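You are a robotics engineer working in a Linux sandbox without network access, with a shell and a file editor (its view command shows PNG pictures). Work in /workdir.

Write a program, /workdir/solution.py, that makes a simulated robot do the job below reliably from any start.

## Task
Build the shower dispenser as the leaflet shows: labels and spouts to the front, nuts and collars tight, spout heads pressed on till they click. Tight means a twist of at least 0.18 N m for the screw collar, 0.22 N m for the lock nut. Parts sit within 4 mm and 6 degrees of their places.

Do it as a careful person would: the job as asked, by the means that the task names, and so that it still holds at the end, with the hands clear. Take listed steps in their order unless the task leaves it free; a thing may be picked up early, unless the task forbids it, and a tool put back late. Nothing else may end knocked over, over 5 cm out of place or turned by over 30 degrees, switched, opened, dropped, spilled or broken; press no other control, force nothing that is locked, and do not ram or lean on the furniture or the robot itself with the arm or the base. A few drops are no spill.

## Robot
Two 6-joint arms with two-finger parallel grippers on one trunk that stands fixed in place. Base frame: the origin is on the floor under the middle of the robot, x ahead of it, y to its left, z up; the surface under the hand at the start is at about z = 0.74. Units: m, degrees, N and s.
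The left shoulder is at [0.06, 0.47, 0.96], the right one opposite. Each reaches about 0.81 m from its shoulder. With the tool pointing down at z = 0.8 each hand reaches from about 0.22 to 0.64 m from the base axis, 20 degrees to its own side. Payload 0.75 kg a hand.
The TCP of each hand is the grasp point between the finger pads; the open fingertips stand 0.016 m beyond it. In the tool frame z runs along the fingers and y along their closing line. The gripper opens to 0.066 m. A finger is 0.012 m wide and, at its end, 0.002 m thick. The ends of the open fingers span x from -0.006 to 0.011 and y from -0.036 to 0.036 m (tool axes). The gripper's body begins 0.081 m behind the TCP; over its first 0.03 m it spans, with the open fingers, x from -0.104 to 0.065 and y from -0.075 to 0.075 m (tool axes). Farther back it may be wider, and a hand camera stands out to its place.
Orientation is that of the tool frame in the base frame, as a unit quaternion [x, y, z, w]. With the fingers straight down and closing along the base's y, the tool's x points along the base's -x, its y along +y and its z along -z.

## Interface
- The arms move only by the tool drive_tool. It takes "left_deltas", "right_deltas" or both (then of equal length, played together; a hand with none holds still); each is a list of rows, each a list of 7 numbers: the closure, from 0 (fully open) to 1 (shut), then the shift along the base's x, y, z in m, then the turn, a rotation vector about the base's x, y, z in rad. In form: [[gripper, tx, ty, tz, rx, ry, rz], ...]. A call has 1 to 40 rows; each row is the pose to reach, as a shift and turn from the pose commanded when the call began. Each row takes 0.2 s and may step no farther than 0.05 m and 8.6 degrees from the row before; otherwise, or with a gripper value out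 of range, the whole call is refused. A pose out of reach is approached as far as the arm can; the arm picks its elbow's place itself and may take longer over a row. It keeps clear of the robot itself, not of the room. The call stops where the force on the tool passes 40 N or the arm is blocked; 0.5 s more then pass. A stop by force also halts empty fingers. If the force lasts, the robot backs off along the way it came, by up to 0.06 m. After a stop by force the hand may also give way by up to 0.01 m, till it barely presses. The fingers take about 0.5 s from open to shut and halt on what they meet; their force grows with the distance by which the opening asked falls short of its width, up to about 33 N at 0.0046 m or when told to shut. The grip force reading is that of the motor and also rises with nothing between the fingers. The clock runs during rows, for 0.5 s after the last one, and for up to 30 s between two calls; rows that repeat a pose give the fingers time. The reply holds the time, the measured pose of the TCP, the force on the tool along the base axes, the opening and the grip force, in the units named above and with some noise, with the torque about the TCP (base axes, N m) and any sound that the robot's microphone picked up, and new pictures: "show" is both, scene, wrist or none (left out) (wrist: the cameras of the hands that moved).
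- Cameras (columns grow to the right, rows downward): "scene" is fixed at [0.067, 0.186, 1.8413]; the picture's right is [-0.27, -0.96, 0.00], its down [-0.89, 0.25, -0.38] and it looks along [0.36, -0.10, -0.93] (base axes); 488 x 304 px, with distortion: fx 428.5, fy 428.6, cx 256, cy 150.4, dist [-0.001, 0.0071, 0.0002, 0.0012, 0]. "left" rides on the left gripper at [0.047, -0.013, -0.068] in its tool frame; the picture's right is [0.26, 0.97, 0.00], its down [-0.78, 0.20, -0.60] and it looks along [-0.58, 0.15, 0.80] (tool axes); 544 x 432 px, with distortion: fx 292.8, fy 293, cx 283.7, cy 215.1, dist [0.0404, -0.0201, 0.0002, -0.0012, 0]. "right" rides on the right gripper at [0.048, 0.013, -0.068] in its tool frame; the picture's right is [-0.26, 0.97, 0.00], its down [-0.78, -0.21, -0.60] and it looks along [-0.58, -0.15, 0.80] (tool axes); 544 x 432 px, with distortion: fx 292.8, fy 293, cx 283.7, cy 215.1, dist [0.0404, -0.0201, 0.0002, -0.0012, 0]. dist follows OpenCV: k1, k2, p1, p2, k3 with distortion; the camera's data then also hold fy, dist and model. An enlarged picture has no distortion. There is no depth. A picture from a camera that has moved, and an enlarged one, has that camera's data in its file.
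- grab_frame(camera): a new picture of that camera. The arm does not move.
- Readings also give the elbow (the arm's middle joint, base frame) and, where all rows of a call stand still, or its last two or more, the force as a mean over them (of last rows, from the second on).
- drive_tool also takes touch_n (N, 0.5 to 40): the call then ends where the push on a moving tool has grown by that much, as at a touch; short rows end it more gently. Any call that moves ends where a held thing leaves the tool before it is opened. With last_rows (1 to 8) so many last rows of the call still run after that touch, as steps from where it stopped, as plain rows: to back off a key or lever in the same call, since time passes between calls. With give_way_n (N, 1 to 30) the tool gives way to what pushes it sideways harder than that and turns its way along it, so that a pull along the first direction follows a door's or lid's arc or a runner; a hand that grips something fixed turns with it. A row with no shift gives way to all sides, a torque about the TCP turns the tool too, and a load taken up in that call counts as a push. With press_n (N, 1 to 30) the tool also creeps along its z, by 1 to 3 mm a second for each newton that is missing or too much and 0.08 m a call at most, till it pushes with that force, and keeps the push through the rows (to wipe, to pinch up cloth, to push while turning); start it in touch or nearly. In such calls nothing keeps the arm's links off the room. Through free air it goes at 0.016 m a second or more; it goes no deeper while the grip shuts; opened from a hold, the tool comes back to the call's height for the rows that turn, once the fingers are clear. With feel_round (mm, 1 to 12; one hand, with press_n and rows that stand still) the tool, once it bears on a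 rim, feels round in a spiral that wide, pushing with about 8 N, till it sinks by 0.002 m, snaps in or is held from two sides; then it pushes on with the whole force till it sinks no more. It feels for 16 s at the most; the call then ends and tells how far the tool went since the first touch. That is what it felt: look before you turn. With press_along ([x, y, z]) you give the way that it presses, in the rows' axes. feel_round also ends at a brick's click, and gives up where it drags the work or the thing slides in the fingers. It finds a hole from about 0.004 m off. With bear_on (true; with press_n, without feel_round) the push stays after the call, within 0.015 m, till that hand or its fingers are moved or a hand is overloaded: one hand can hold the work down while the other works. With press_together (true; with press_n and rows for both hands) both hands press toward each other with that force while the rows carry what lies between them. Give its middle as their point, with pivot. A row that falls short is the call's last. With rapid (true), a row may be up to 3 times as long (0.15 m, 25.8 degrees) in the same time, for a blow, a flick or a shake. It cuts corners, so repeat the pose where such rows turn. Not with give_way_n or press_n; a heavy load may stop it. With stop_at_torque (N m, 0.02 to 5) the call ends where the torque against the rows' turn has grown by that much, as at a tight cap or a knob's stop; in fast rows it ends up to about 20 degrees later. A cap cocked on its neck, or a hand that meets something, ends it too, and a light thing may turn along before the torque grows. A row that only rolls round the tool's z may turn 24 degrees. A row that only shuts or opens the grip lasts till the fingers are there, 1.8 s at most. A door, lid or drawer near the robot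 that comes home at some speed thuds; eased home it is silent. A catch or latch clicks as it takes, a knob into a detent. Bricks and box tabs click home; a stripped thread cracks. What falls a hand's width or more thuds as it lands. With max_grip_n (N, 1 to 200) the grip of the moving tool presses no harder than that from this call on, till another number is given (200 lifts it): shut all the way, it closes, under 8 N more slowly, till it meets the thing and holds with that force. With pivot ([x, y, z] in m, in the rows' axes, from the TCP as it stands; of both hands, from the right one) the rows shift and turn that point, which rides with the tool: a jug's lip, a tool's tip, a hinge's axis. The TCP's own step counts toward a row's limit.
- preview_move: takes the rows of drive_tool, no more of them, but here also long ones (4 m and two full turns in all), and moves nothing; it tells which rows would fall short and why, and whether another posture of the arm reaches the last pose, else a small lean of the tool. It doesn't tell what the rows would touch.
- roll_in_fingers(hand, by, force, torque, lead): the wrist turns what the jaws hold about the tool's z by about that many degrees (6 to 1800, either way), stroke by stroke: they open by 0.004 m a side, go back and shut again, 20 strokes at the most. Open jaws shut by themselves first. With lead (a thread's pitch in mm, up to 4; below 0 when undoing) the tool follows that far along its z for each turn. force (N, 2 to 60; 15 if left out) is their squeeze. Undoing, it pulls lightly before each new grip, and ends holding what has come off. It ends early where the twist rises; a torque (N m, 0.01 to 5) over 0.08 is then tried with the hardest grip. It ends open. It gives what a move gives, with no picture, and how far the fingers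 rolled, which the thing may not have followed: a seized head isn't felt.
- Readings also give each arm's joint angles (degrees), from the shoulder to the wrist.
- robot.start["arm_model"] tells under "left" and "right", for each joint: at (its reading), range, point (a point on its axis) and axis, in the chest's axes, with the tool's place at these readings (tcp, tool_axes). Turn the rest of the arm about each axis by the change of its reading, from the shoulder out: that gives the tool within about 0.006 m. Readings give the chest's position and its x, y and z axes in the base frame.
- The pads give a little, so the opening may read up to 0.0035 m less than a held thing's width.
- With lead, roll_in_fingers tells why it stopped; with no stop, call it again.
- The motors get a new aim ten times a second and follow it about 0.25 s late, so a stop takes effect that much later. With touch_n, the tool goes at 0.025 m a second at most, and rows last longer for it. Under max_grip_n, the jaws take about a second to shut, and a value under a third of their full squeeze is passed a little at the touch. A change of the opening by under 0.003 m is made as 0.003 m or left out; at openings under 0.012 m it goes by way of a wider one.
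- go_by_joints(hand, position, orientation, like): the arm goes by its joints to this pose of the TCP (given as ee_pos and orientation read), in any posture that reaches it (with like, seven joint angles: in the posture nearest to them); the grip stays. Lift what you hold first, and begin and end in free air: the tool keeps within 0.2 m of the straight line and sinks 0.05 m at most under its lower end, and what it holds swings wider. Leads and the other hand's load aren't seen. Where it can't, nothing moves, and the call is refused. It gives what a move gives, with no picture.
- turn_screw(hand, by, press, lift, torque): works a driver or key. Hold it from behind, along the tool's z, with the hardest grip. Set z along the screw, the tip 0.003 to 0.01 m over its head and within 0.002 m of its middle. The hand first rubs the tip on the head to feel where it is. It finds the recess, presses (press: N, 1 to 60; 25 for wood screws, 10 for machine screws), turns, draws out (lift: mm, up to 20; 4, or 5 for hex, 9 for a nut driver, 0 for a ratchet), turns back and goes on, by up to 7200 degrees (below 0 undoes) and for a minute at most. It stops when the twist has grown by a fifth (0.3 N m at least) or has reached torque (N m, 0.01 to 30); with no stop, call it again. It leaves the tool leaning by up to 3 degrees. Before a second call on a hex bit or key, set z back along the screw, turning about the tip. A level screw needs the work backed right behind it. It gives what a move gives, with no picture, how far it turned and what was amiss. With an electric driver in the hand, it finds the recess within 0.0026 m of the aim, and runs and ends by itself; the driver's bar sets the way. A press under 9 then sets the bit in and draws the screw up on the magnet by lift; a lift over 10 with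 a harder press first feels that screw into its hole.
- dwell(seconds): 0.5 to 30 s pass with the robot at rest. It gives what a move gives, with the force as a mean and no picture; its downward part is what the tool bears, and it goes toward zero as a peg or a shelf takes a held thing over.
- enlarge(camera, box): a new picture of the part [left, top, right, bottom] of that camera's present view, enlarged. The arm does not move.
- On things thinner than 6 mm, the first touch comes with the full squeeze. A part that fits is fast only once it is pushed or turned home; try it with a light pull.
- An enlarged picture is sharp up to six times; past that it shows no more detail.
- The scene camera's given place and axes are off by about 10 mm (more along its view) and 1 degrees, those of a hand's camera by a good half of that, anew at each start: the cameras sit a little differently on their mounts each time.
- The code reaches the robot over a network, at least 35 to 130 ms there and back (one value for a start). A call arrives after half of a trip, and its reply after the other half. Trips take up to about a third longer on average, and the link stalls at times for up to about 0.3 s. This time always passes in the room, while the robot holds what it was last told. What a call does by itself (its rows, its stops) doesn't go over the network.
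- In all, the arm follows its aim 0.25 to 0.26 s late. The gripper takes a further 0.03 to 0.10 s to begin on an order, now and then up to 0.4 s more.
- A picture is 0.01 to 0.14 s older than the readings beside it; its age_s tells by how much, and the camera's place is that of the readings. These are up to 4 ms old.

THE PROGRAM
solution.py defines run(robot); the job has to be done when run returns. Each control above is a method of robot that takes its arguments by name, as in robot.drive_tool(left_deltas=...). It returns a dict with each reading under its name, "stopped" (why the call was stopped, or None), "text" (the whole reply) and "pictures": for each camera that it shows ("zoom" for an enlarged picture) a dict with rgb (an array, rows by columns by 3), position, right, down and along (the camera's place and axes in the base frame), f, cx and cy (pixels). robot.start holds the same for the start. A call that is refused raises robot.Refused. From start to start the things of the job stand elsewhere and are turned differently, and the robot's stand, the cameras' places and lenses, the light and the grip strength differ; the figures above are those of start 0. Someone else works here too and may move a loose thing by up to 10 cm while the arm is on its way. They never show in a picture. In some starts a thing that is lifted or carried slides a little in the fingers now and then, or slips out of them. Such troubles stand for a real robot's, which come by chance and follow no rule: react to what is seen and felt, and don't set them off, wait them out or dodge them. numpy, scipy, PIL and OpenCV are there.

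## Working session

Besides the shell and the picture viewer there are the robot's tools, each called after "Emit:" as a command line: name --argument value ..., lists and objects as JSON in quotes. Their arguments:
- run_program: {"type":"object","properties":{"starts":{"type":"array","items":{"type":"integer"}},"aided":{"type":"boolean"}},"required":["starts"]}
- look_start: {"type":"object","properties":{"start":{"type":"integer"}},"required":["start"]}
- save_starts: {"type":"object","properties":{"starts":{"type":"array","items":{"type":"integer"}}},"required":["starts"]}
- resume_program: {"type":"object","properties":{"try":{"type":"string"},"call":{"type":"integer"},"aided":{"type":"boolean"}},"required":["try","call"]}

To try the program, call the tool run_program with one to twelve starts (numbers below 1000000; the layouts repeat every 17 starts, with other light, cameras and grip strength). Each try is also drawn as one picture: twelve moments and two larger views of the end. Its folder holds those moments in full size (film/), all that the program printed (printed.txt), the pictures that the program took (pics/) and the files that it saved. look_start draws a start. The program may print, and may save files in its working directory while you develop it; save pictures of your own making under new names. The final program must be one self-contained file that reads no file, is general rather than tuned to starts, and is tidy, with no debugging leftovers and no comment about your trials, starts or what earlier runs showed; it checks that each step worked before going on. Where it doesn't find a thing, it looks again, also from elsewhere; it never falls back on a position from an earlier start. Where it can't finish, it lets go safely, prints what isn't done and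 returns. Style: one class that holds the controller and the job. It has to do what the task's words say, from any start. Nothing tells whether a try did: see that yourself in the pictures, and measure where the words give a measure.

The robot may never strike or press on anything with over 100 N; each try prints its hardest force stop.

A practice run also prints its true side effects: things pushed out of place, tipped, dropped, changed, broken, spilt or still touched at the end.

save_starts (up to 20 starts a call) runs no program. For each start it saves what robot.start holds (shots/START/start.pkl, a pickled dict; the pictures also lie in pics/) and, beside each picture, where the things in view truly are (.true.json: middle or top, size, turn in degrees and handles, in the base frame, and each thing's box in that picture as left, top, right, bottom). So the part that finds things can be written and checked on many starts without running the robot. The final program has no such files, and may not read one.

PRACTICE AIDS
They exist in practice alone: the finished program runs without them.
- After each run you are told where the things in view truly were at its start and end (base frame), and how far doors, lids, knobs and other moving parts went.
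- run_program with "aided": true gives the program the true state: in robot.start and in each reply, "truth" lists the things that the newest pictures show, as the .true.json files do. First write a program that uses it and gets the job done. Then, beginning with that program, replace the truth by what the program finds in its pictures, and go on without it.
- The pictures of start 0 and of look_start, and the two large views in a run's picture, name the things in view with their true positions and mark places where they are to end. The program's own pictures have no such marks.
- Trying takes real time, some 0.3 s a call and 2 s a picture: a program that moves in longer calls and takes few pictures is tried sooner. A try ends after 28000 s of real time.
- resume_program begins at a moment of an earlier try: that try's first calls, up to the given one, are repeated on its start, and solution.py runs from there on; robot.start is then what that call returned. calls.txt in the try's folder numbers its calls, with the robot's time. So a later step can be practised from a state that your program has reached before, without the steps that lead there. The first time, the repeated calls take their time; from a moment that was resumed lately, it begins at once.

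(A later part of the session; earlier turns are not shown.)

```bash
cd /workdir; cat src/d_finger.py src/e_arm.py src/f_parts.py src/f_room.py
```

```text
# ---------------------------------------------------------------- the fingers, as a hand camera sees them

FINGER_EDGES = (((8.0, 0.0, 16.0), (0.5, 0.0, 16.0)),
                ((-1.4, 0.2, 13.4), (-19.1, 5.1, -35.6)),
                ((9.8, 3.3, 13.4), (17.7, 20.1, -25.6)))
FINGER_BLADE = ((9.5, 0, 16), (9.5, 2.3, 16), (-0.5, 0, 16), (-0.5, 2, 16), (20.5, 5.5, -39), (20.5, 25.8, -39),
                (-20.4, 5.5, -39), (-20.4, 22, -39))
FINGER_ROOT = ((20, 5.4, -37), (20, 26, -37), (26, 6, -42), (26, 27, -42), (30.5, 7, -50), (30.5, 27, -50),
               (31, 8, -64), (31, 27, -64), (-20.4, 5.5, -39), (-29, 8, -64), (-29, 27, -64))


def both_fingers(points, opening):
    points = np.array(points, float) * MM + (0, opening / 2, 0)
    return points, points * (1, -1, 1)


def finger_edges(opening):
    shape = sample_shape([("line", *(ends / MM)) for edge in FINGER_EDGES for ends in both_fingers(edge, opening)], 1.6)
    return shape.points, shape.ways


def mask_fingers(view, mount):
    view.free[:] = 1
    for part in (FINGER_BLADE, FINGER_ROOT):
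        for points in both_fingers(part, view.opening):
            local = apply(inverse(mount), points)
            pixels = local[:, :2] / np.maximum(local[:, 2:], 2 * MM) * view.focal + view.middle
            cv2.fillConvexPoly(view.free, cv2.convexHull(pixels.astype(np.int32)), 0)
    margin = 2 * int(2 + view.focal[0] / 200) + 1
    view.free = cv2.erode(view.free, np.ones((margin, margin), np.uint8))


def find_mount(views, given):
    """The camera's true pose on its gripper, from the fingers' outlines."""
    shifts = np.array(list(itertools.product(np.arange(-18, 18.1, 1.5), repeat=3))) * MM
    shifts = shifts[np.linalg.norm(shifts, axis=1) < 22 * MM]
    scores = np.zeros(len(shifts))
    for view in views:
        view.free[:] = 1
        points, ways = (part[::4] for part in finger_edges(view.opening))
        local = apply(inverse(given), points)[None] - shifts[:, None]
        pixels = project(view, local)
        normals = unit((project(view, local + ways @ given[:3, :3]) - pixels)[..., ::-1] * (1, -1))
        one, other = (colours(view, pixels + side * normals, 2.0).mean(-1) for side in (-5, 5))
        scores += (np.minimum(abs(one - other) / (one + other + 10), 0.35) * shows(view, pixels)).mean(1)
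    rough = given @ frame(shifts[scores.argmax()])
    fit = fit_edges([(view, lambda values, view=view: finger_edges(view.opening),
                      lambda values: inverse(rough @ nudge(values))) for view in views],
                    [2.5 * MM] * 3 + [0.35 * DEG] * 3)
    return rough @ nudge(fit.values), fit.share
# ---------------------------------------------------------------- the arms

UPPER_ARM, FOREARM, ELBOW_OFFSET, TOOL_LENGTH = 0.3, 0.3, 0.05955, 0.1997
SIDE = {"left": 1, "right": -1}
JOINT_LOW = np.array([-170, -100, 16, -170, -100, -170]) * DEG
JOINT_HIGH = np.array([170, 66, 172, 170, 121, 170]) * DEG
JOINT_PLAY = np.array([[0.28, 0.22, 0.15, 0.1, 0.08, 0.15], [0, 0.06, 0.055, 0, 0, 0]]) * DEG
JOINT_SAG = np.array([[0, 0.21, 0, 0, 0, 0], [0, 0.13, 0.13, 0.5, 0.4, 0]]) * DEG
STIFFNESS = np.array([200, 200, 200, 60, 60, 60])
LEARNING = np.array([0.3, 0.35, 0.3, 0.2, 0.25, 0.15])
ERROR_SPREAD = np.r_[[3 * DEG] * 6, np.array([0.01, 0.2, 0.3, 0.7, 0.7, 0.01]) * DEG, [0.4 * MM] * 3, [0.3 * DEG] * 3]


def other_hand(hand):
    return HANDS[1 - HANDS.index(hand)]


def shoulder_of(hand):
    return np.array([0.06, SIDE[hand] * 0.47, 0.96])


def chain(hand, joints):
    """The elbow, the wrist, the tool's pose and the six joint axes."""
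    s = -SIDE[hand]
    upper = turn_z(s * joints[0]) @ turn_y(joints[1])
    fore = upper @ turn_y(joints[2])
    rolled = fore @ turn_z(s * joints[3])
    tool = rolled @ turn_y(joints[4]) @ turn_z(s * joints[5])
    elbow = shoulder_of(hand) + upper @ (ELBOW_OFFSET, 0, UPPER_ARM)
    wrist = elbow + FOREARM * fore[:, 2]
    axes = np.array([s * UP, upper[:, 1], upper[:, 1], s * fore[:, 2], rolled[:, 1], s * tool[:, 2]])
    return elbow, wrist, frame(wrist + TOOL_LENGTH * tool[:, 2], tool), axes


def forward(hand, joints):
    return chain(hand, joints)[2]


def backward(hand, pose, like=None):
    """The joint angles for a pose, elbow up; None where the wrist cannot get there."""
    s = -SIDE[hand]
    wrist = pose[:3, 3] - TOOL_LENGTH * pose[:3, 2] - shoulder_of(hand)
    upper, lean = np.hypot(UPPER_ARM, ELBOW_OFFSET), np.arctan2(ELBOW_OFFSET, UPPER_ARM)
    cosine = (wrist @ wrist - upper ** 2 - FOREARM ** 2) / (2 * upper * FOREARM)
    if abs(cosine) > 1:
        return None
    bend, azimuth = np.arccos(cosine), np.arctan2(wrist[1], wrist[0])
    lift = (np.arctan2(np.hypot(*wrist[:2]), wrist[2])
            - np.arctan2(FOREARM * np.sin(bend), upper + FOREARM * np.cos(bend)))
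    rest = (turn_z(azimuth) @ turn_y(lift + bend)).T @ pose[:3, :3]
    joints = np.array([s * azimuth, lift - lean, bend + lean, s * np.arctan2(rest[1, 2], rest[0, 2]),
                       np.arccos(np.clip(rest[2, 2], -1, 1)), s * np.arctan2(rest[2, 1], -rest[2, 0])])
    if like is not None:
        joints[5] = like[5] + wrap(joints[5] - like[5])
    return joints


def jacobian(hand, joints, point=None):
    """How a point on the tool shifts and turns with each joint, in the base's axes."""
    elbow, wrist, tool, axes = chain(hand, joints)
    pivots = np.array([shoulder_of(hand)] * 2 + [elbow] + [wrist] * 3)
    return np.r_[np.cross(axes, (tool[:3, 3] if point is None else point) - pivots).T, axes.T]


def weight_torques(hand, joints):
    """Roughly what the arm's own weight asks of each joint, in N m."""
    elbow, wrist, tool, axes = chain(hand, joints)
    pivots = np.array([shoulder_of(hand)] * 2 + [elbow] + [wrist] * 3)
    levers = 0.9 * (apply(tool, (-0.012, 0, -0.115)) - pivots)
    levers[:3] += 0.8 * ((elbow + wrist) / 2 - pivots[:3])
    levers[:2] += 0.8 * (elbow - pivots[:2]) / 2
    return 9.81 * (levers[:, 0] * axes[:, 1] - levers[:, 1] * axes[:, 0])


def slackness(hand, joints):
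    """How far each joint sags below its aim, and by how much friction lets it stop short."""
    weight = weight_torques(hand, joints)
    return JOINT_SAG[0] + JOINT_SAG[1] * weight, JOINT_PLAY[0] + JOINT_PLAY[1] * abs(weight)


def joint_errors(hand, joints, errors):
    """How far the true joints stand from their readings: fixed offsets and bending under weight."""
    return errors[:6] + errors[6:12] * weight_torques(hand, joints)


def within_limits(joints):
    return joints is not None and bool(np.all((joints > JOINT_LOW) & (joints < JOINT_HIGH))) and joints[4] > 12 * DEG


def read_joints(reply, hand):
    """The six joint angles, refined by the tool's place, which is read more finely."""
    angles = np.array(reply[hand + "_joint angles"]) * DEG
    joints = np.r_[angles[:2], angles[3:]]
    slopes = np.r_[jacobian(hand, joints)[:3] / (0.1 * MM), np.eye(6) / (0.03 * DEG)]
    misses = np.r_[reply[hand + "_ee_pos"] - forward(hand, joints)[:3, 3], np.zeros(6)] / (0.1 * MM)
    return joints + np.linalg.lstsq(slopes, misses, rcond=None)[0]


def tool_axes(yaw=0.0, lean=0.0, toward=0.0):
    """The tool pointing down, turned by yaw, then leaned so that its tip swings toward an azimuth."""
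    return turn(lean * np.array([np.sin(toward), -np.cos(toward), 0])) @ turn_z(yaw) @ np.diag([-1.0, 1, -1])


def joint_path(hand, start, end, step=0.034, count=1):
    """Joint angles along the way from start to end, near enough to each other to be rows."""
    poses = [forward(hand, start + (end - start) * share) for share in np.linspace(0, 1, 9)]
    gaps = np.array([gap(*pair) for pair in zip(poses, poses[1:])])
    shift, swing = (8 * np.linalg.norm(part, axis=1).max() for part in (gaps[:, :3], gaps[:, 3:]))
    count = int(np.ceil(max(count, shift / step, swing / (3.2 * step))))
    return [start + (end - start) * (index + 1) / count for index in range(count)]
# ---------------------------------------------------------------- the parts, in millimetres
# Every part stands on z = 0 with its front toward -x.

POCKETS = (72, 0, -72)
POSTS = (132, -132)
LEANS = (-40, -25, -12, 0, 10, 20, 30, 40, 50, 60, 70)


def base_pieces():
    pieces = rect(-112, 38, -152, 152, 6) + rect(-112, 38, -152, 152, 0.5) + box(-112, 38, -152, 152, 0, 6)
    pieces += rect(-50, 34, -110, 110, 36) + box(-50, -25, -110, 110, 0, 36) + box(25, 34, -110, 110, 0, 36)
    pieces += rect(-104.5, -55.7, -101.5, 101.5, 12) + rect(-104.5, -55.7, -101.5, 101.5, 6)
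    pieces += box(-111, -104.5, -109.5, 109.5, 0, 12) + box(-55.7, -50, -109.5, 109.5, 0, 12)
    for s in (-1, 1):
        pieces += line((-111, s * 109.5, 12), (-50, s * 109.5, 12)) + box(-111, -50, s * 101.5, s * 109.5, 0, 12)
        pieces += box(-25, 25, s * 25, s * 47, 0, 36) + box(-25, 25, s * 97, s * 110, 0, 36)
        pieces += ring(3.5, 7.5, -95.2, s * 135) + ring(3.5, 7.5, -45.2, s * 135)
        pieces += drum(6.9, 6, 112.3, 0, s * 132) + drum(2.6, 112.3, 125.3, 0, s * 132)
    for y in POCKETS:
        pieces += rect(-24.9, 24.9, y - 24.9, y + 24.9, 36) + rect(-24.9, 24.9, y - 24.9, y + 24.9, 6.5)
        pieces += rect(-45, -39, y - 21.4, y + 21.4, 36)
    return pieces


def pan_pieces():
    pieces = rect(-23, 23, -100, 100, 18, 4) + rect(-20.5, 20.5, -97.5, 97.5, 18, 3) + rect(-23, 23, -100, 100, 0.5, 4)
    for s in (-1, 1):
        pieces += box(s * 20.5, s * 23, -100, 100, 0, 18) + box(-23, 23, s * 97.5, s * 100, 0, 18)
    return pieces + box(-23, 23, -100, 100, 0, 2)


def grid_pieces():
    pieces = rect(-17.3, 17.3, -93.8, 93.8, 10.6) + box(-17.3, 17.3, -93.8, 93.8, 0, 10.6) + rounded(-2.95, 2.95, -19.1, 19.1, 0, 28, 0.8)
    for s in (-1, 1):
        for x in (6.15, 9.9, 13.55):
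            pieces += line((s * x, -88, 10.6), (s * x, 88, 10.6))
        for y in np.r_[-5:0, 1:6] * 15.33:
            pieces += line((-4.5, y + s * 1.96, 10.6), (4.5, y + s * 1.96, 10.6))
    return pieces


def sign_pieces():
    pieces = rect(-2.4, 2.4, -20.5, 20.5, 34) + rect(-2.4, 2.4, -20.5, 20.5, 0) + box(-2.4, 2.4, -20.5, 20.5, 0, 34)
    for x, y in itertools.product((-2.4, 2.4), (-20.5, 20.5)):
        pieces += line((x, y, 0), (x, y, 34))
    return pieces


def flask_pieces():
    return rounded(-23.8, 23.8, -23.8, 23.8, 0, 100.4, 4.5) + ring(12.8, 131) + ring(9.5, 131) + flank(12.9, 104, 130) + rod(12.8, 0, 131)


def yoke_pieces():
    pieces = rect(-24, 24, -148, 148, 4, 3) + box(-24, 24, -148, 148, 0, 4)
    for y in POCKETS:
        pieces += ring(15.1, 4, 0, y)
    return pieces + ring(4, 4, 0, POSTS[0]) + ring(4, 4, 0, POSTS[1])


def nut_pieces():
    return ring(13.2, 17.5) + ring(3.3, 17.5) + flank(13.7, 7, 16) + rod(13.7, 6, 17) + rod(7, 0, 6)


def pump_pieces():
    pieces = drum(4, 134.5, 152) + drum(7, 121.5, 134.5) + drum(12.9, 118.6, 121.5)
    return pieces + flank(8, 100, 118) + rod(8, 90, 118) + flank(2.4, 1, 70) + rod(2.4, 0, 90)


def collar_pieces():
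    return ring(16.5, 18.3) + ring(7.6, 18.3) + flank(17, 1, 16) + ring(17, 0.3) + rod(17, 0, 17.5)


def head_pieces():
    pieces = ring(13.5, 19) + rod(13.5, 15, 19) + ring(11.4, 0.3) + flank(11.4, 0, 9) + rod(11.4, 0, 19)
    for y, z in itertools.product((-4.85, 4.85), (13.4, 18.6)):
        pieces += line((-14, y, z), (-46, y, z))
    return pieces + line((-46, -4, 18.6), (-46, 4, 18.6)) + box(-46, 0, -4.85, 4.85, 13.4, 18.6)


def leaflet_pieces():
    pieces = line((0, -210, 0), (0, 210, 0)) + box(0, 100, -210, 210, 0, 301)
    return pieces + line((0, -210, 0), (0, -210, 301)) + line((0, 210, 0), (0, 210, 301))


def grip(point, width, azimuths=range(0, 360, 15), depth=9, cost=0.0, least_lean=-90):
    """A way to hold a part: a point of it that goes round with the tool's azimuth, and its place on the pads."""
    is_round = len(azimuths) > 4
    leans = [lean for lean in (LEANS if is_round else range(-55, 71, 5)) if lean >= least_lean]
    return SimpleNamespace(point=np.array(point) * MM, width=width * MM, azimuths=azimuths, is_round=is_round,
                           cost=cost, leans=leans, pads=np.array([3, 0, depth]) * MM)


def thread(turns, tight):
    """The turns from a thread's start down to its seat, and the twist that is tight."""
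    return SimpleNamespace(turns=turns, enough=tight + 0.06, aim=tight + 0.13)


def patch(tint, points):
    """Points of a part, all at one height, that have this tint."""
    return [(np.array(tint), np.array(points) * MM)]


def round_patch(tint, radius, z):
    return patch(tint, [turn_z(angle * DEG) @ (radius, 0, z) for angle in range(0, 360, 60)])


def kind(name, pieces, spacing, period, patches, grips=(), screwed=None, stance=np.eye(4), depth=0):
    """A sort of part; period is the turn, in degrees, after which it looks and fits the same.

    It is laid out in a stance over the table, standing in its rack by a depth.
    """
    return SimpleNamespace(name=name, shape=sample_shape(pieces, spacing), period=period, patches=patches, grips=grips,
                           thread=screwed, stance=stance, depth=depth * MM)


# A tint is the logarithm of red, green and blue against the table's.
GREY, WHITE, DARK, HOLE, BRASS = (0, 0, 0), (0.4, 0.4, 0.4), (-0.62, -0.6, -0.52), (-1, -1, -1), (0.11, -0.12, -1.1)
PRODUCTS = {"shampoo": ((0.02, -0.48, -1.38), (0.34, -0.1, -0.72)),
            "conditioner": ((-1.2, -0.33, -0.32), (-0.64, 0.04, 0.06)),
            "body wash": ((-0.47, -0.78, -0.16), (-0.04, -0.32, 0.2))}

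ACROSS, ALONG = (90, 270), (0, 180)
BASE = sample_shape(base_pieces(), 4)
LEAFLET = kind("leaflet", leaflet_pieces(), 8, 70, patch(WHITE, [(0, y, 3) for y in range(-205, 206, 41)])
               + patch(DARK, [(0, y, 40) for y in (-185, -150, -115, -70, -30)]),
               stance=frame((0, 0, 6 * MM), turn_y(30 * DEG)))
PAN = kind("drip pan", pan_pieces(), 4, 180, patch(WHITE, [(0, y, 10) for y in range(-80, 81, 40)]),
           [grip((0, y, 15), 2.5, ACROSS, depth=10) for y in (-21.75, 21.75)]
           + [grip((0, 0, 14), 46, ACROSS, depth=10, cost=1)])
GRID = kind("drip grid", grid_pieces(), 3, 180, [], [grip((0, 0, 22), 5.9, ACROSS), grip((0, 0, 22), 38.2, ALONG, cost=1.5)])
SIGNS = [kind(product + " sign", sign_pieces(), 1.5, 180, patch(tints[1], [(0, y, 33) for y in range(-18, 19, 6)]),
              [grip((0, 0, 26), 4.8, ACROSS), grip((0, 0, 26), 41, ALONG, cost=0.5)], None, frame(4 * MM * UP), 10)
         for product, tints in PRODUCTS.items()]
FLASKS = [kind(product + " flask", flask_pieces(), 3, 360, round_patch(tints[0], 17, 100) + round_patch(tints[0], 11, 131),
               [grip((0, 0, 88), 47.6, ALONG + ACROSS), grip((0, 0, 119), 25.6, cost=3)]) for product, tints in PRODUCTS.items()]
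YOKE = kind("locking yoke", yoke_pieces(), 4, 180, [], [grip((0, 0, 2), 48, ACROSS, depth=11)], None, frame(12 * MM * UP))
NUT = kind("lock nut", nut_pieces(), 1.5, 15, round_patch(BRASS, 8, 17.5), [grip((0, 0, 12), 27.4)], thread(5.5, 0.22))
PUMP = kind("pump insert", pump_pieces(), 1.5, 15, round_patch(WHITE, 9, 121.5) + round_patch(WHITE, 2, 150),
            [grip((0, 0, 131), 14, depth=11, least_lean=10)], None, frame(8 * MM * UP), 119)
COLLAR = kind("screw collar", collar_pieces(), 1.5, 15, round_patch(GREY, 12, 18) + round_patch(HOLE, 2, 18),
              [grip((0, 0, 12), 34)], thread(2.1, 0.18))
HEAD = kind("spout head", head_pieces(), 1.5, 360, round_patch(DARK, 7, 19) + patch(DARK, [(-25, 0, 19), (-40, 0, 19)]),
            [grip((0, 0, 15), 27)])
SIGN_RACK = sample_shape(box(-15.5, 15.5, -112, 112, 0, 14), 4)
PUMP_RACK = sample_shape(box(-24, 24, -90, 90, 123, 126.6) + box(-30, 30, -90, 90, 0, 6)
                         + box(-24, 24, -90, -84, 0, 126) + box(-24, 24, 84, 90, 0, 126), 4)
YOKE_RESTS = sample_shape(box(-34, 34, -120, -85, 0, 12) + box(-34, 34, 85, 120, 0, 12)
                          + box(-14, 14, -120, 120, 0, 7), 4)
ASSEMBLY = sample_shape(box(-24, 24, -148, 148, 0, 135) + box(-17, 17, -89, 89, 0, 172), 4)
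TABLE_TOP = sample_shape(box(-500, 1500, -1500, 1500, -100, 0), 4)
TABLE_LOAD = sample_shape(box(170, 1500, -1500, 1500, 0, 165), 4)
NEAR_LOAD = sample_shape(rod(130, 0, 135), 4)
BACKDROP = sample_shape(box(0, 200, -350, 350, 0, 310), 4)
PLATFORM = sample_shape(box(-200, 170, -620, 620, 30, 91) + rod(60, 0, 900) + rod(90, 93, 270, 60, 470)
                        + rod(90, 93, 270, 60, -470), 4)


def thing(name, shape, pose, sort=None):
    """Something in the room; a part also has a sort, and a depth to which it stands in something."""
    return SimpleNamespace(name=name, shape=shape, pose=pose, sort=sort, depth=0.0, home=False, faces=np.zeros(4),
                           failures=[])


def berth(pose, depth=0.0, rise=0.0):
    """A place that a part enters from above by a depth, of which the last rise is screwed or pressed."""
    return SimpleNamespace(pose=pose, depth=depth, rise=rise, filled=False)


def is_started(part, seat):
    """Whether a part stands on the thread or the stem of its seat."""
    miss = gap(seat.pose, part.pose)
    return norm(miss[:2]) < 4 * MM and abs(miss[2]) < seat.rise + 3 * MM


def cheapest(legs):
    return min(legs, key=lambda leg: leg.cost, default=SimpleNamespace(cost=np.inf))


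def grasp_pose(way, azimuth, lean):
    """The tool's pose in the part's frame; a lean above zero puts the camera on the lower side."""
    axes = tool_axes(azimuth * DEG, lean * DEG, azimuth * DEG)
    return frame(turn_z(azimuth * DEG) @ way.point - axes @ way.pads, axes)


def least_width(way):
    """The least opening that the fingers read with the part between them."""
    return max(0.4 * MM, way.width - 5 * MM)


def gape(way, slack):
    """The opening that leaves this slack beside a grip."""
    return float(np.clip(way.width + 2 * slack, 0.014, FULL_OPENING))


WIDE_SLACK, NARROW_SLACK = 8 * MM, 4 * MM
HOVER, STAND_OFF = 12 * MM, 70 * MM
RELAY_COST = 5
# ---------------------------------------------------------------- keeping clear

def capsule(start, end, first, last=None):
    """Balls (x, y, z, radius), in metres, along a stretch given in millimetres."""
    start, end = np.r_[start, first], np.r_[end, first if last is None else last]
    balls, share = [], 0.0
    while share < 1:
        balls.append(start + share * (end - start))
        share += max(3, 1.1 * balls[-1][3]) / max(norm((end - start)[:3]), 1)
    return np.array(balls + [end]) * MM


FINGER_BALLS = np.r_[capsule((8.5, 1, 15), (18, 15, -42), 1, 13), capsule((0.5, 1, 15), (-17, 15, -48), 1, 13),
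                     capsule((4.5, 1, 15), (0, 15, -45), 1, 13), capsule((-10, 17, -62), (10, 17, -62), 15)]
BODY_BALLS = np.r_[capsule((-10, -65, -83), (-10, 65, -83), 13), capsule((10, -65, -83), (10, 65, -83), 13),
                   capsule((-16, -72, -76), (16, -72, -76), 5), capsule((-16, 72, -76), (16, 72, -76), 5),
                   capsule((-14, 0, -108), (-52, 0, -122), 32, 19), capsule((-92, 0, -114), (-76, 0, -121), 32),
                   capsule((51, -12, -83), (51, 12, -83), 18), capsule((0, 0, -145), (0, 0, -200), 45)]


def arm_balls(hand, joints, opening):
    """Balls that cover the fingers, the gripper and the forearm at these true joint angles."""
    elbow, wrist, tool, _ = chain(hand, joints)
    finger = FINGER_BALLS + (0, opening / 2, 0, 0)
    balls = np.r_[finger, finger * (1, -1, 1, 1), BODY_BALLS]
    balls[:, :3] = apply(tool, balls[:, :3])
    return np.r_[balls, np.c_[np.linspace(wrist, elbow, 8), np.full(8, 0.045)]]


def shape_balls(shape, pose):
    """Small balls over a part's outline."""
    return np.c_[apply(pose, shape.points), shape.radii][shape.radii >= 0][::2]


def distances(shape, points):
    """How far points in the shape's frame lie outside its solids."""
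    boxes, rods, points = shape.boxes, shape.rods, points[:, None]
    beyond = np.maximum(boxes[:, 0] - points, points - boxes[:, 1])
    radial = np.linalg.norm(points[..., :2] - rods[:, :2], axis=-1) - rods[:, 2]
    axial = np.maximum(rods[:, 3] - points[..., 2], points[..., 2] - rods[:, 4])
    beyond = np.concatenate([beyond, np.stack([radial, axial, np.full_like(axial, -1)], -1)], 1)
    return (np.linalg.norm(np.maximum(beyond, 0), axis=-1) + np.minimum(beyond.max(-1), 0)).min(1)


def is_near(one, pose):
    """Whether a thing is near enough to a pose to be in the way of a hand there."""
    return distances(one.shape, apply(inverse(one.pose), pose[None, :3, 3]))[0] < 0.33


def clearances(balls, things, enough=0.025):
    """The room between each ball and the nearest of the things, up to enough."""
    room = np.full(len(balls), enough)
    for one in things:
        local = (balls[:, :3] - one.pose[:3, 3]) @ one.pose[:3, :3]
        near = np.maximum(one.shape.low - local, local - one.shape.high).max(1) < balls[:, 3] + enough
        if near.any():
            room[near] = np.minimum(room[near], distances(one.shape, local[near]) - balls[near, 3])
    return room


def crowding(balls, things):
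    """A cost that grows as the balls near the things; endless where they touch."""
    room = clearances(balls, things, 0.012)
    if room.min() < 0:
        return np.inf
    return float(np.clip(balls[:, 3] / 0.02, 0.05, 1) @ (1 - room / 0.012) ** 2)


def strain(joints):
    """A cost that grows as the elbow or the wrist straightens and as joints near their limits."""
    if joints is None or joints[2] < 25 * DEG or joints[4] < 16 * DEG:
        return np.inf
    spare = np.minimum(joints - JOINT_LOW, JOINT_HIGH - joints).min() / DEG
    shorts = ((50 - joints[2] / DEG) / 16, (35 - joints[4] / DEG) / 15, (18 - spare) / 12)
    return sum(max(0.0, short) ** 2 for short in shorts) if spare > 3 else np.inf
```

```bash
cd /workdir; cat src/g_find.py src/h_ctrl.py
```

```text
# ---------------------------------------------------------------- finding things on the table

CELL = 2 * MM


def level_grid(middle, half, cell):
    """The places of a grid on the table: rows run along x, columns along y."""
    axes = [centre + np.arange(-round(size / cell), round(size / cell) + 1) * cell for centre, size in zip(middle, half)]
    return np.stack(np.meshgrid(*axes, indexing="ij"), -1)


def from_above(view, grid, height, blur=0.7):
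    """The picture's colours laid on a level grid, and where the picture shows that grid."""
    pixels = pixels_of(view, np.concatenate([grid, np.full_like(grid[..., :1], height)], -1))
    return colours(view, pixels, blur), shows(view, pixels)


def rough_base(view):
    """The score and pose of the best match for the base's dark outline."""
    cell = 3 * MM
    grid = level_grid((0.48, 0), (0.33, 0.55), cell)
    picture, seen = from_above(view, grid, TABLE + 0.01)
    if seen.sum() < 500:
        return 0.0, None
    grey = picture.mean(2)
    dark = np.clip((0.7 - grey / np.percentile(grey[seen], 65)) / 0.2, 0, 1)
    votes = np.where(seen, 2 * dark - 1, 0).astype(np.float32)
    around = level_grid((0, 0), (0.2, 0.2), cell) / MM
    matches = []
    for yaw in np.arange(-24, 25, 3) * DEG:
        x, y = np.moveaxis(around @ turn_z(yaw)[:2, :2], -1, 0)
        inside = (abs(x + 37) < 74) & (abs(y) < 151)
        beside = ~inside & (x > -127) & (x < 37) & (abs(y) < 170)
        scores = cv2.filter2D(votes, -1, inside / inside.sum() - 0.6 * beside / beside.sum(), borderType=0)
        matches.append((float(scores.max()), *grid.reshape(-1, 2)[scores.argmax()], yaw))
    score, x, y, yaw = max(matches)
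    return score, flat(x, y, yaw)


def shadows(things, grid, height, eye):
    """Where on a level grid the things stand, or hide it from the eye."""
    mask = np.zeros(grid.shape[:2], np.uint8)
    for corners in (apply(one.pose, hull) for one in things for hull in one.shape.hulls):
        if corners[:, 2].max() > max(height - 8 * MM, TABLE + 1 * MM):
            stretch = (eye[2] - height) / (eye[2] - np.clip(corners[:, 2:], height, eye[2] - 0.02))
            cells = (eye[:2] + (corners[:, :2] - eye[:2]) * stretch - grid[0, 0]) / CELL
            cv2.fillConvexPoly(mask, cv2.convexHull(np.round(cells[:, ::-1]).astype(np.int32)), 1)
    return mask > 0


def tints_of(view, rgb):
    return np.log((rgb + 6) / (view.white + 6))


def fuse_level(views, things, grid, height):
    """Edge directions (as doubled angles), tints and coverage at one height, from all views together."""
    total = np.zeros(grid.shape[:2], np.float32)
    edges, tints = total.astype(np.complex64), np.dstack([total] * 3)
    for view in views:
        eye = view.camera[:3, 3]
        weight = np.minimum(0.3 * (eye[2] - height) / ((eye[2] - height) ** 2 + ((grid - eye[:2]) ** 2).sum(2)), 1) ** 4
        rows, columns = (np.flatnonzero(weight.max(axis) > 0.03) for axis in (1, 0))
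        if min(len(rows), len(columns)) < 3 or eye[2] < height + 0.03:
            continue
        part = np.s_[rows[0]:rows[-1] + 1, columns[0]:columns[-1] + 1]
        picture, seen = from_above(view, grid[part], height)
        weight = weight[part] * cv2.erode(np.uint8(seen & ~shadows(things, grid[part], height, eye)), None)
        picture = tints_of(view, picture)
        slope = ((cv2.Scharr(picture, -1, 0, 1) + 1j * cv2.Scharr(picture, -1, 1, 0)) ** 2).mean(2)
        edges[part] += weight * slope / (abs(slope) + 0.64)
        tints[part] += weight[..., None] * picture
        total[part] += weight
    return edges / (total + 0.02), tints / (total[..., None] + 1e-6), total / (total + 0.02)


def likeness(tints, tint):
    """From 0 to 1; the brightness may differ more than the hue."""
    miss = tints - tint
    return np.exp(-miss.mean(-1) ** 2 / 0.18 - miss.var(-1) / 0.025)


def summed_at(field, points, gains):
    """For each place of a grid, the weighted sum of a field at these offsets from it."""
    cells = np.round(points[:, :2] / CELL).astype(int)
    pad, total = abs(cells).max(), np.zeros(field.shape, np.float32)
    padded = np.pad(field.astype(np.float32), pad)
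    for (row, column), gain in zip(cells + pad, gains):
        total = cv2.scaleAdd(padded[row:row + total.shape[0], column:column + total.shape[1]], gain, total)
    return total


def likely_poses(views, things, grid, sort, stance, count):
    """The best scores and poses of a part in this stance, by its level edges and its tints."""
    points, ways = visible_edges(sort.shape, stance, UP)
    points, ways = apply(stance, points), ways @ stance[:3, :3].T
    level = np.flatnonzero(abs(unit(ways)[:, 2]) < 0.1)
    level = level[::1 + len(level) // 130]
    points, angles = points[level], np.arctan2(ways[level, 1], ways[level, 0])
    layers, patches = [], []
    for step in set(np.round(points[:, 2] / (3 * MM))):
        own = np.round(points[:, 2] / (3 * MM)) == step
        edges = fuse_level(views, things, grid, TABLE + points[own, 2].mean())[0]
        layers += [(cv2.GaussianBlur(part, (0, 0), 0.6), own, wave) for part, wave in ((edges.real, np.cos), (edges.imag, np.sin))]
    for tint, spots in sort.patches:
        spots = apply(stance, spots)
        _, tints, cover = fuse_level(views, things, grid, TABLE + spots[:, 2].mean())
        patches.append((likeness(tints, tint) * cover, spots))
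    best, yaws = np.zeros(grid.shape[:2]), np.zeros(grid.shape[:2])
    for yaw in np.arange(-sort.period / 2 * DEG, sort.period / 2 * DEG, 2 * CELL / np.hypot(*points[:, :2].T).max()):
        score = sum(summed_at(field, points[own] @ turn_z(yaw).T, -wave(2 * (angles[own] + yaw)) / len(points))
                    for field, own, wave in layers)
        for field, spots in patches:
            score *= summed_at(field, spots @ turn_z(yaw).T, np.full(len(spots), 1 / len(spots))) ** (0.5 / len(patches))
        yaws[score > best] = yaw
        best = np.maximum(best, score)
    found = []
    for _ in range(count):
        cell = np.unravel_index(best.argmax(), best.shape)
        found.append((best[cell], flat(*grid[cell], yaws[cell]) @ stance))
        best[np.linalg.norm(grid - grid[cell], axis=2) < 0.024] = 0
    return found


def best_views(views, things, part, count):
    """The views that show most of a part, and from nearest."""
    def worth(view):
        points, eye = apply(part.pose, part.shape.points[::3]), view.camera[:3, 3]
        seen = shows(view, pixels_of(view, points)) & ~hidden_among(things, points, eye)
        return seen.mean() / norm(points.mean(0) - eye) ** 2

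    return sorted(views, key=worth, reverse=True)[:count]


def hidden_among(things, points, eye):
    backs = [(one.shape, inverse(one.pose)) for one in things]
    return np.any([hidden_by(shape, apply(back, points), apply(back, eye)) for shape, back in backs], 0)


def label_signs(view, things, flask):
    """What a picture says for (above zero) or against each face of a flask being paler where the label goes."""
    eye, signs = view.camera[:3, 3], np.zeros(4)
    hue = flask.sort.patches[0][0] - flask.sort.patches[0][0].mean()
    spots = np.array([[(-24.5, y, z) for y in range(-12, 13, 4) for z in heights]
                      for heights in (range(59, 88, 7), range(30, 47, 4))]) * MM
    for face in range(4):
        pose = flask.pose @ frame(axes=turn_z(face * np.pi / 2))
        points = apply(pose, spots)
        slant, pixels = unit(points[0, 0] - eye) @ pose[:3, 0], pixels_of(view, points)
        clear = shows(view, pixels[0]) & ~hidden_among(things, points[0], eye)
        if slant > 0.2 and min(clear.sum(), shows(view, pixels[1]).sum()) > 8:
            strength = tints_of(view, colours(view, pixels)) @ hue / (hue @ hue)
            upper, lower = np.median(strength[0][clear]), np.percentile(strength[1][shows(view, pixels[1])], 65)
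            weight = slant * clear.mean() * np.clip(2 * lower - 0.6, 0, 1)
            signs[face] = weight * np.clip((lower - upper - 0.35) / 0.2, -1, 1)
    return signs
# ---------------------------------------------------------------- the controller and the job

class DispenserJob:
    """Drives the two arms, keeps track of where things are, and builds the dispenser.

    A step that does not work out raises RuntimeError.
    """

    def __init__(self, robot):
        self.robot = robot
        self.reply, self.joints, self.sounds = None, {}, []
        self.loads = {hand: None for hand in HANDS}
        self.note(robot.start)
        self.aims = {hand: self.joints[hand] - slackness(hand, self.joints[hand])[0] for hand in HANDS}
        self.learning = {hand: 1.0 for hand in HANDS}
        self.closures = {hand: 0.0 for hand in HANDS}
        self.errors = {hand: np.zeros(len(ERROR_SPREAD)) for hand in HANDS}
        self.mounts = {}
        for hand in HANDS:
            picture = robot.start["pictures"][hand]
            camera = frame(picture["position"], np.c_[picture["right"], picture["down"], picture["along"]])
            self.mounts[hand] = inverse(forward(hand, self.joints[hand])) @ camera
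        self.base = None
        self.sightings, self.whites, self.slots, self.steps = [], {}, [], []
        self.things = [thing("table", TABLE_TOP, flat(0, 0)), thing("platform", PLATFORM, flat(0, 0))]
        self.unknown = [thing("anything on the table", TABLE_LOAD, flat(0, 0))]
        self.random = np.random.default_rng(0)

    # ------------------------------------------------------------ where the hands are

    def note(self, reply):
        if "left_ee_pos" in reply:
            self.reply = reply
            self.sounds += [reply["heard"]] if reply.get("heard") else []
            self.joints = {hand: read_joints(reply, hand) for hand in HANDS}
            for hand, load in self.loads.items():
                if load:
                    load.part.pose = self.tool(hand) @ load.hold
        return reply

    def true_joints(self, hand, joints):
        return joints + joint_errors(hand, joints, self.errors[hand])

    def tool(self, hand, joints=None):
        """The tool's true pose at these readings."""
        return forward(hand, self.true_joints(hand, self.joints[hand] if joints is None else joints))

    def opening(self, hand):
        return self.reply[hand + "_gripper_width"]

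    def mount(self, hand):
        return self.mounts[hand] @ nudge(self.errors[hand][12:])

    def joints_for(self, hand, pose, like=None):
        """The readings at which the tool truly has this pose; None if it is out of reach."""
        joints = backward(hand, pose, like)
        if joints is None:
            return None
        joints = joints - joint_errors(hand, joints, self.errors[hand])
        return joints if within_limits(joints) else None

    # ------------------------------------------------------------ moving

    def aims_along(self, hand, path, lead):
        """Aims, a row apart, that lead the joints along a path, each ahead of its joint by the friction's play."""
        aims, last = [self.aims[hand]], self.joints[hand]
        for joints in path:
            sag, play = slackness(hand, joints)
            way, rest = np.where(abs(lead) > 0.2 * DEG, lead, joints - last), joints - sag + lead
            moved = abs(way) > 0.04 * DEG
            aim = np.where(moved, rest + np.sign(way) * play, np.clip(aims[-1], rest - play, rest + play))
            last = np.where(moved, joints, last)
            aims += joint_path(hand, aims[-1], aim, 0.042)
        return aims

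    def drive(self, paths, free=True, lead=0.0, **options):
        """Follow paths of joint readings; free says that the hands end up touching nothing."""
        aims = {hand: self.aims_along(hand, path, lead) for hand, path in paths.items()}
        length = max(len(each) for each in aims.values())
        for first in range(0, length - 1, 40):
            for hand, each in aims.items():
                poses = [forward(hand, aim) for aim in (each + each[-1:] * (length - len(each)))[first:first + 41]]
                options[hand + "_deltas"] = [
                    [self.closures[hand], *(pose - poses[0])[:3, 3].tolist(), *rotvec(pose @ inverse(poses[0])).tolist()]
                    for pose in poses[1:]]
            try:
                reply = self.note(self.robot.drive_tool(**options))
            except self.robot.Refused as refusal:
                raise RuntimeError("a move was refused: %s" % refusal)
            if reply["stopped"]:
                break
        for hand, path in paths.items():
            sag, play = slackness(hand, self.joints[hand])
            aim = aims[hand][-1] + free * self.learning[hand] * (self.joints[hand] - path[-1])
            self.learning[hand] = 1.0 if reply["stopped"] else LEARNING if free else self.learning[hand]
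            play = 0 if reply["stopped"] else play + 0.5 * DEG if free else np.pi
            self.aims[hand] = np.clip(aim, self.joints[hand] - sag - play, self.joints[hand] - sag + play)
        return reply

    def swing(self, goals, **options):
        """Move one or both hands by their joints to these readings."""
        count = max(len(joint_path(hand, self.joints[hand], goal)) for hand, goal in goals.items())
        return self.drive({hand: joint_path(hand, self.joints[hand], goal, count=count) + [goal]
                           for hand, goal in goals.items()}, **options)

    def set_fingers(self, openings, **options):
        for hand, opening in openings.items():
            self.closures[hand] = float(np.clip(1 - opening / FULL_OPENING, 0, 1))
        return self.drive({hand: [self.joints[hand]] * 3 for hand in openings}, free=False, **options)

    # ------------------------------------------------------------ looking

    def look(self, hand, box=None):
        """A picture from this hand's camera, or an enlarged part of it."""
        if box is None:
            picture = self.note(self.robot.grab_frame(camera=hand))["pictures"][hand]
        else:
            picture = self.robot.enlarge(camera=hand, box=[int(side) for side in box])["pictures"]["zoom"]
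        return self.locate_view(make_view(picture, hand, self.joints[hand], self.opening(hand)))

    def locate_view(self, view):
        view.camera = self.tool(view.hand, view.joints) @ self.mount(view.hand)
        view.white = self.whites.get(view.hand)
        mask_fingers(view, self.mounts[view.hand])
        return view

    def viewpoint(self, hand, point, axes, distance, slope=(-0.02, -0.42)):
        """The pose with these axes from which the camera shows a point at this distance and slope."""
        spot = apply(self.mount(hand), unit(np.r_[slope, 1.0]) * distance)
        return frame(point - axes @ spot, axes)

    def peer(self, spot, hands=HANDS, side=None):
        """A picture of a spot from some free place, as nearly as can be from a side if one is given."""
        goals = []
        for _ in range(4000):
            hand = hands[self.random.integers(len(hands))]
            heading = np.arctan2(*(spot - shoulder_of(hand))[1::-1])
            yaw, lean, toward = self.random.uniform((-110, 0, -50), (110, 50, 50)) * DEG
            axes = tool_axes(heading + yaw, lean, heading + toward)
            pose = self.viewpoint(hand, spot, axes, self.random.uniform(0.2, 0.42))
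            goal, eye = self.joints_for(hand, pose), (pose @ self.mount(hand))[:3, 3]
            if goal is None or goal[2] < 28 * DEG or pose[2, 3] > 1.12 or self.room(hand, goal) < 0.02:
                continue
            if not hidden_among(self.things, (spot + 0.04 * unit(eye - spot))[None], eye)[0]:
                goals.append((0 if side is None else unit(eye - spot) @ side, hand, goal))
            if len(goals) == (1 if side is None else 60):
                break
        if not goals:
            raise RuntimeError("no place to look from")
        _, hand, goal = max(goals, key=lambda each: each[0])
        self.park(other_hand(hand))
        self.travel(hand, goal)
        return self.look(hand)

    # ------------------------------------------------------------ calibration

    def sight_base(self, view, spread, guess=None):
        """Fit the base in a picture; a good fit is kept for the calibration."""
        guess = self.base if guess is None else guess
        eye = view.camera[:3, 3]
        fit = fit_edges([(view, lambda values: visible_edges(BASE, guess @ nudge(values), eye),
                          lambda values: inverse(view.camera) @ guess @ nudge(values))], spread, 200)
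        if fit.share < 0.45 or fit.count < 250:
            return None
        seen = inverse(view.camera) @ guess @ nudge(fit.values)
        covariance = 30 * np.linalg.inv(fit.information) + np.diag(np.r_[[0.2 * MM] * 3, [0.05 * DEG] * 3] ** 2)
        pose = view.camera @ seen
        slopes = np.kron(np.eye(2), pose[:3, :3].T) @ jacobian(view.hand, view.joints, pose[:3, 3])
        covariance += slopes @ slopes.T * (0.1 * DEG) ** 2
        self.sightings.append(SimpleNamespace(hand=view.hand, joints=view.joints, seen=seen,
                                              weights=np.linalg.cholesky(np.linalg.inv(covariance)).T))
        return pose

    def calibrate(self):
        """Find the base's place and the arms' errors that explain all sightings of the base."""
        size = len(ERROR_SPREAD)
        prior = np.r_[np.zeros(3), np.tile(ERROR_SPREAD ** -2.0, 2)]
        for _ in range(6):
            information = np.diag(prior + 1e-6)
            push = -prior * np.r_[np.zeros(3), self.errors["left"], self.errors["right"]]
            for sighting in self.sightings:
                hand, joints = sighting.hand, sighting.joints
                pose = self.tool(hand, joints) @ self.mount(hand) @ sighting.seen
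                local = np.kron(np.eye(2), pose[:3, :3].T)
                by_joint = local @ jacobian(hand, joints + self.errors[hand][:6], pose[:3, 3])
                slopes = np.zeros((6, len(prior)))
                slopes[:, :3] = -local[:, [0, 1, 5]]
                first = 3 + size * HANDS.index(hand)
                slopes[:, first:first + size] = np.c_[by_joint, by_joint * weight_torques(hand, joints),
                                                      carry_over(inverse(sighting.seen))]
                slopes, miss = sighting.weights @ slopes, sighting.weights @ gap(pose, self.base)
                trust = (1 + miss @ miss / 25) ** -0.5
                information += trust * slopes.T @ slopes
                push += trust * miss @ slopes
            step = np.linalg.solve(information, push)
            self.base = flat(*(self.base[:2, 3] + step[:2]), yaw_of(self.base) + step[2])
            for hand, change in zip(HANDS, step[3:].reshape(2, size)):
                self.errors[hand] = self.errors[hand] + change

    def find_mounts(self):
        """Find where the cameras truly sit on the grippers."""
        self.swing({hand: self.joints_for(hand, frame((0.5, SIDE[hand] * 0.5, 1.08), tool_axes())) for hand in HANDS})
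        views = []
        for opening in (0.034, 0.05, FULL_OPENING):
            self.set_fingers({hand: opening for hand in HANDS})
            views += [self.look(hand) for hand in HANDS]
        for hand in HANDS:
            self.mounts[hand], _ = find_mount([view for view in views if view.hand == hand], self.mounts[hand])

    def park_joints(self, hand):
        return self.joints_for(hand, frame((0.3, SIDE[hand] * 0.47, 1.08), tool_axes()))

    def first_sight(self, hand):
        """Look for the base from above the table's middle until a picture shows it well."""
        side = SIDE[hand]
        wide = np.r_[8 * MM, 8 * MM, 12 * MM, 2.5 * DEG, 2.5 * DEG, 2 * DEG]
        spots = [(0.45, 0.0), (0.45, 0.1 * side), (0.5, -0.08 * side), (0.4, 0.2 * side), (0.55, 0.1 * side)]
        if self.base is not None:
            spots.insert(0, apply(self.base, (-0.035, 0, 0))[:2])
        for _ in range(8):
            spot = np.r_[spots.pop(0), TABLE]
            spots.append(spot[:2] + (0.02, 0.03 * side))
            poses = [self.viewpoint(hand, spot, tool_axes(-side * 12 * DEG, lean * DEG, -side * 60 * DEG), 0.38)
                     for lean in range(0, 60, 5)]
            goals = [self.joints_for(hand, pose) for pose in poses]
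            self.swing({hand: next(goal for goal in goals if goal is not None and goal[2] > 30 * DEG)})
            view = self.look(hand)
            score, guess = rough_base(view)
            if score < 0.5:
                continue
            pose = self.sight_base(view, wide, guess) if score > 1.0 else None
            if pose is not None:
                self.base = flat(*pose[:2, 3], yaw_of(pose)) if self.base is None else self.base
                self.calibrate()
                return
            spots.insert(0, apply(guess, (-0.035, 0, 0))[:2])
        raise RuntimeError("the dispenser's base was not found")

    def study_base(self, hand):
        """Look at the base from many postures and learn the arm's errors from it; gives the pictures."""
        views = []
        for _ in range(45):
            view = self.peer(apply(self.base, (-0.03, self.random.uniform(-0.05, 0.1) * SIDE[hand], 0.02)), [hand])
            if self.sight_base(view, np.r_[[4 * MM] * 3, [1 * DEG] * 3]) is not None:
                views.append(view)
                self.calibrate()
            if len(views) == 18:
                return views
        raise RuntimeError("the %s camera does not see the base well enough" % hand)

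    def get_ready(self):
        """Learn the cameras' mounts, the arms' errors and the base's place; gives pictures taken on the way."""
        self.find_mounts()
        views = []
        for hand in HANDS:
            self.first_sight(hand)
            self.unknown[1:] = [thing("anything behind the base", BACKDROP, self.base @ frame((0.07, 0, 0), turn_y(30 * DEG)))]
            views += self.study_base(hand)[::2]
            self.park(hand)
        self.things.append(thing("base", BASE, self.base))
        return [self.locate_view(view) for view in views]
```

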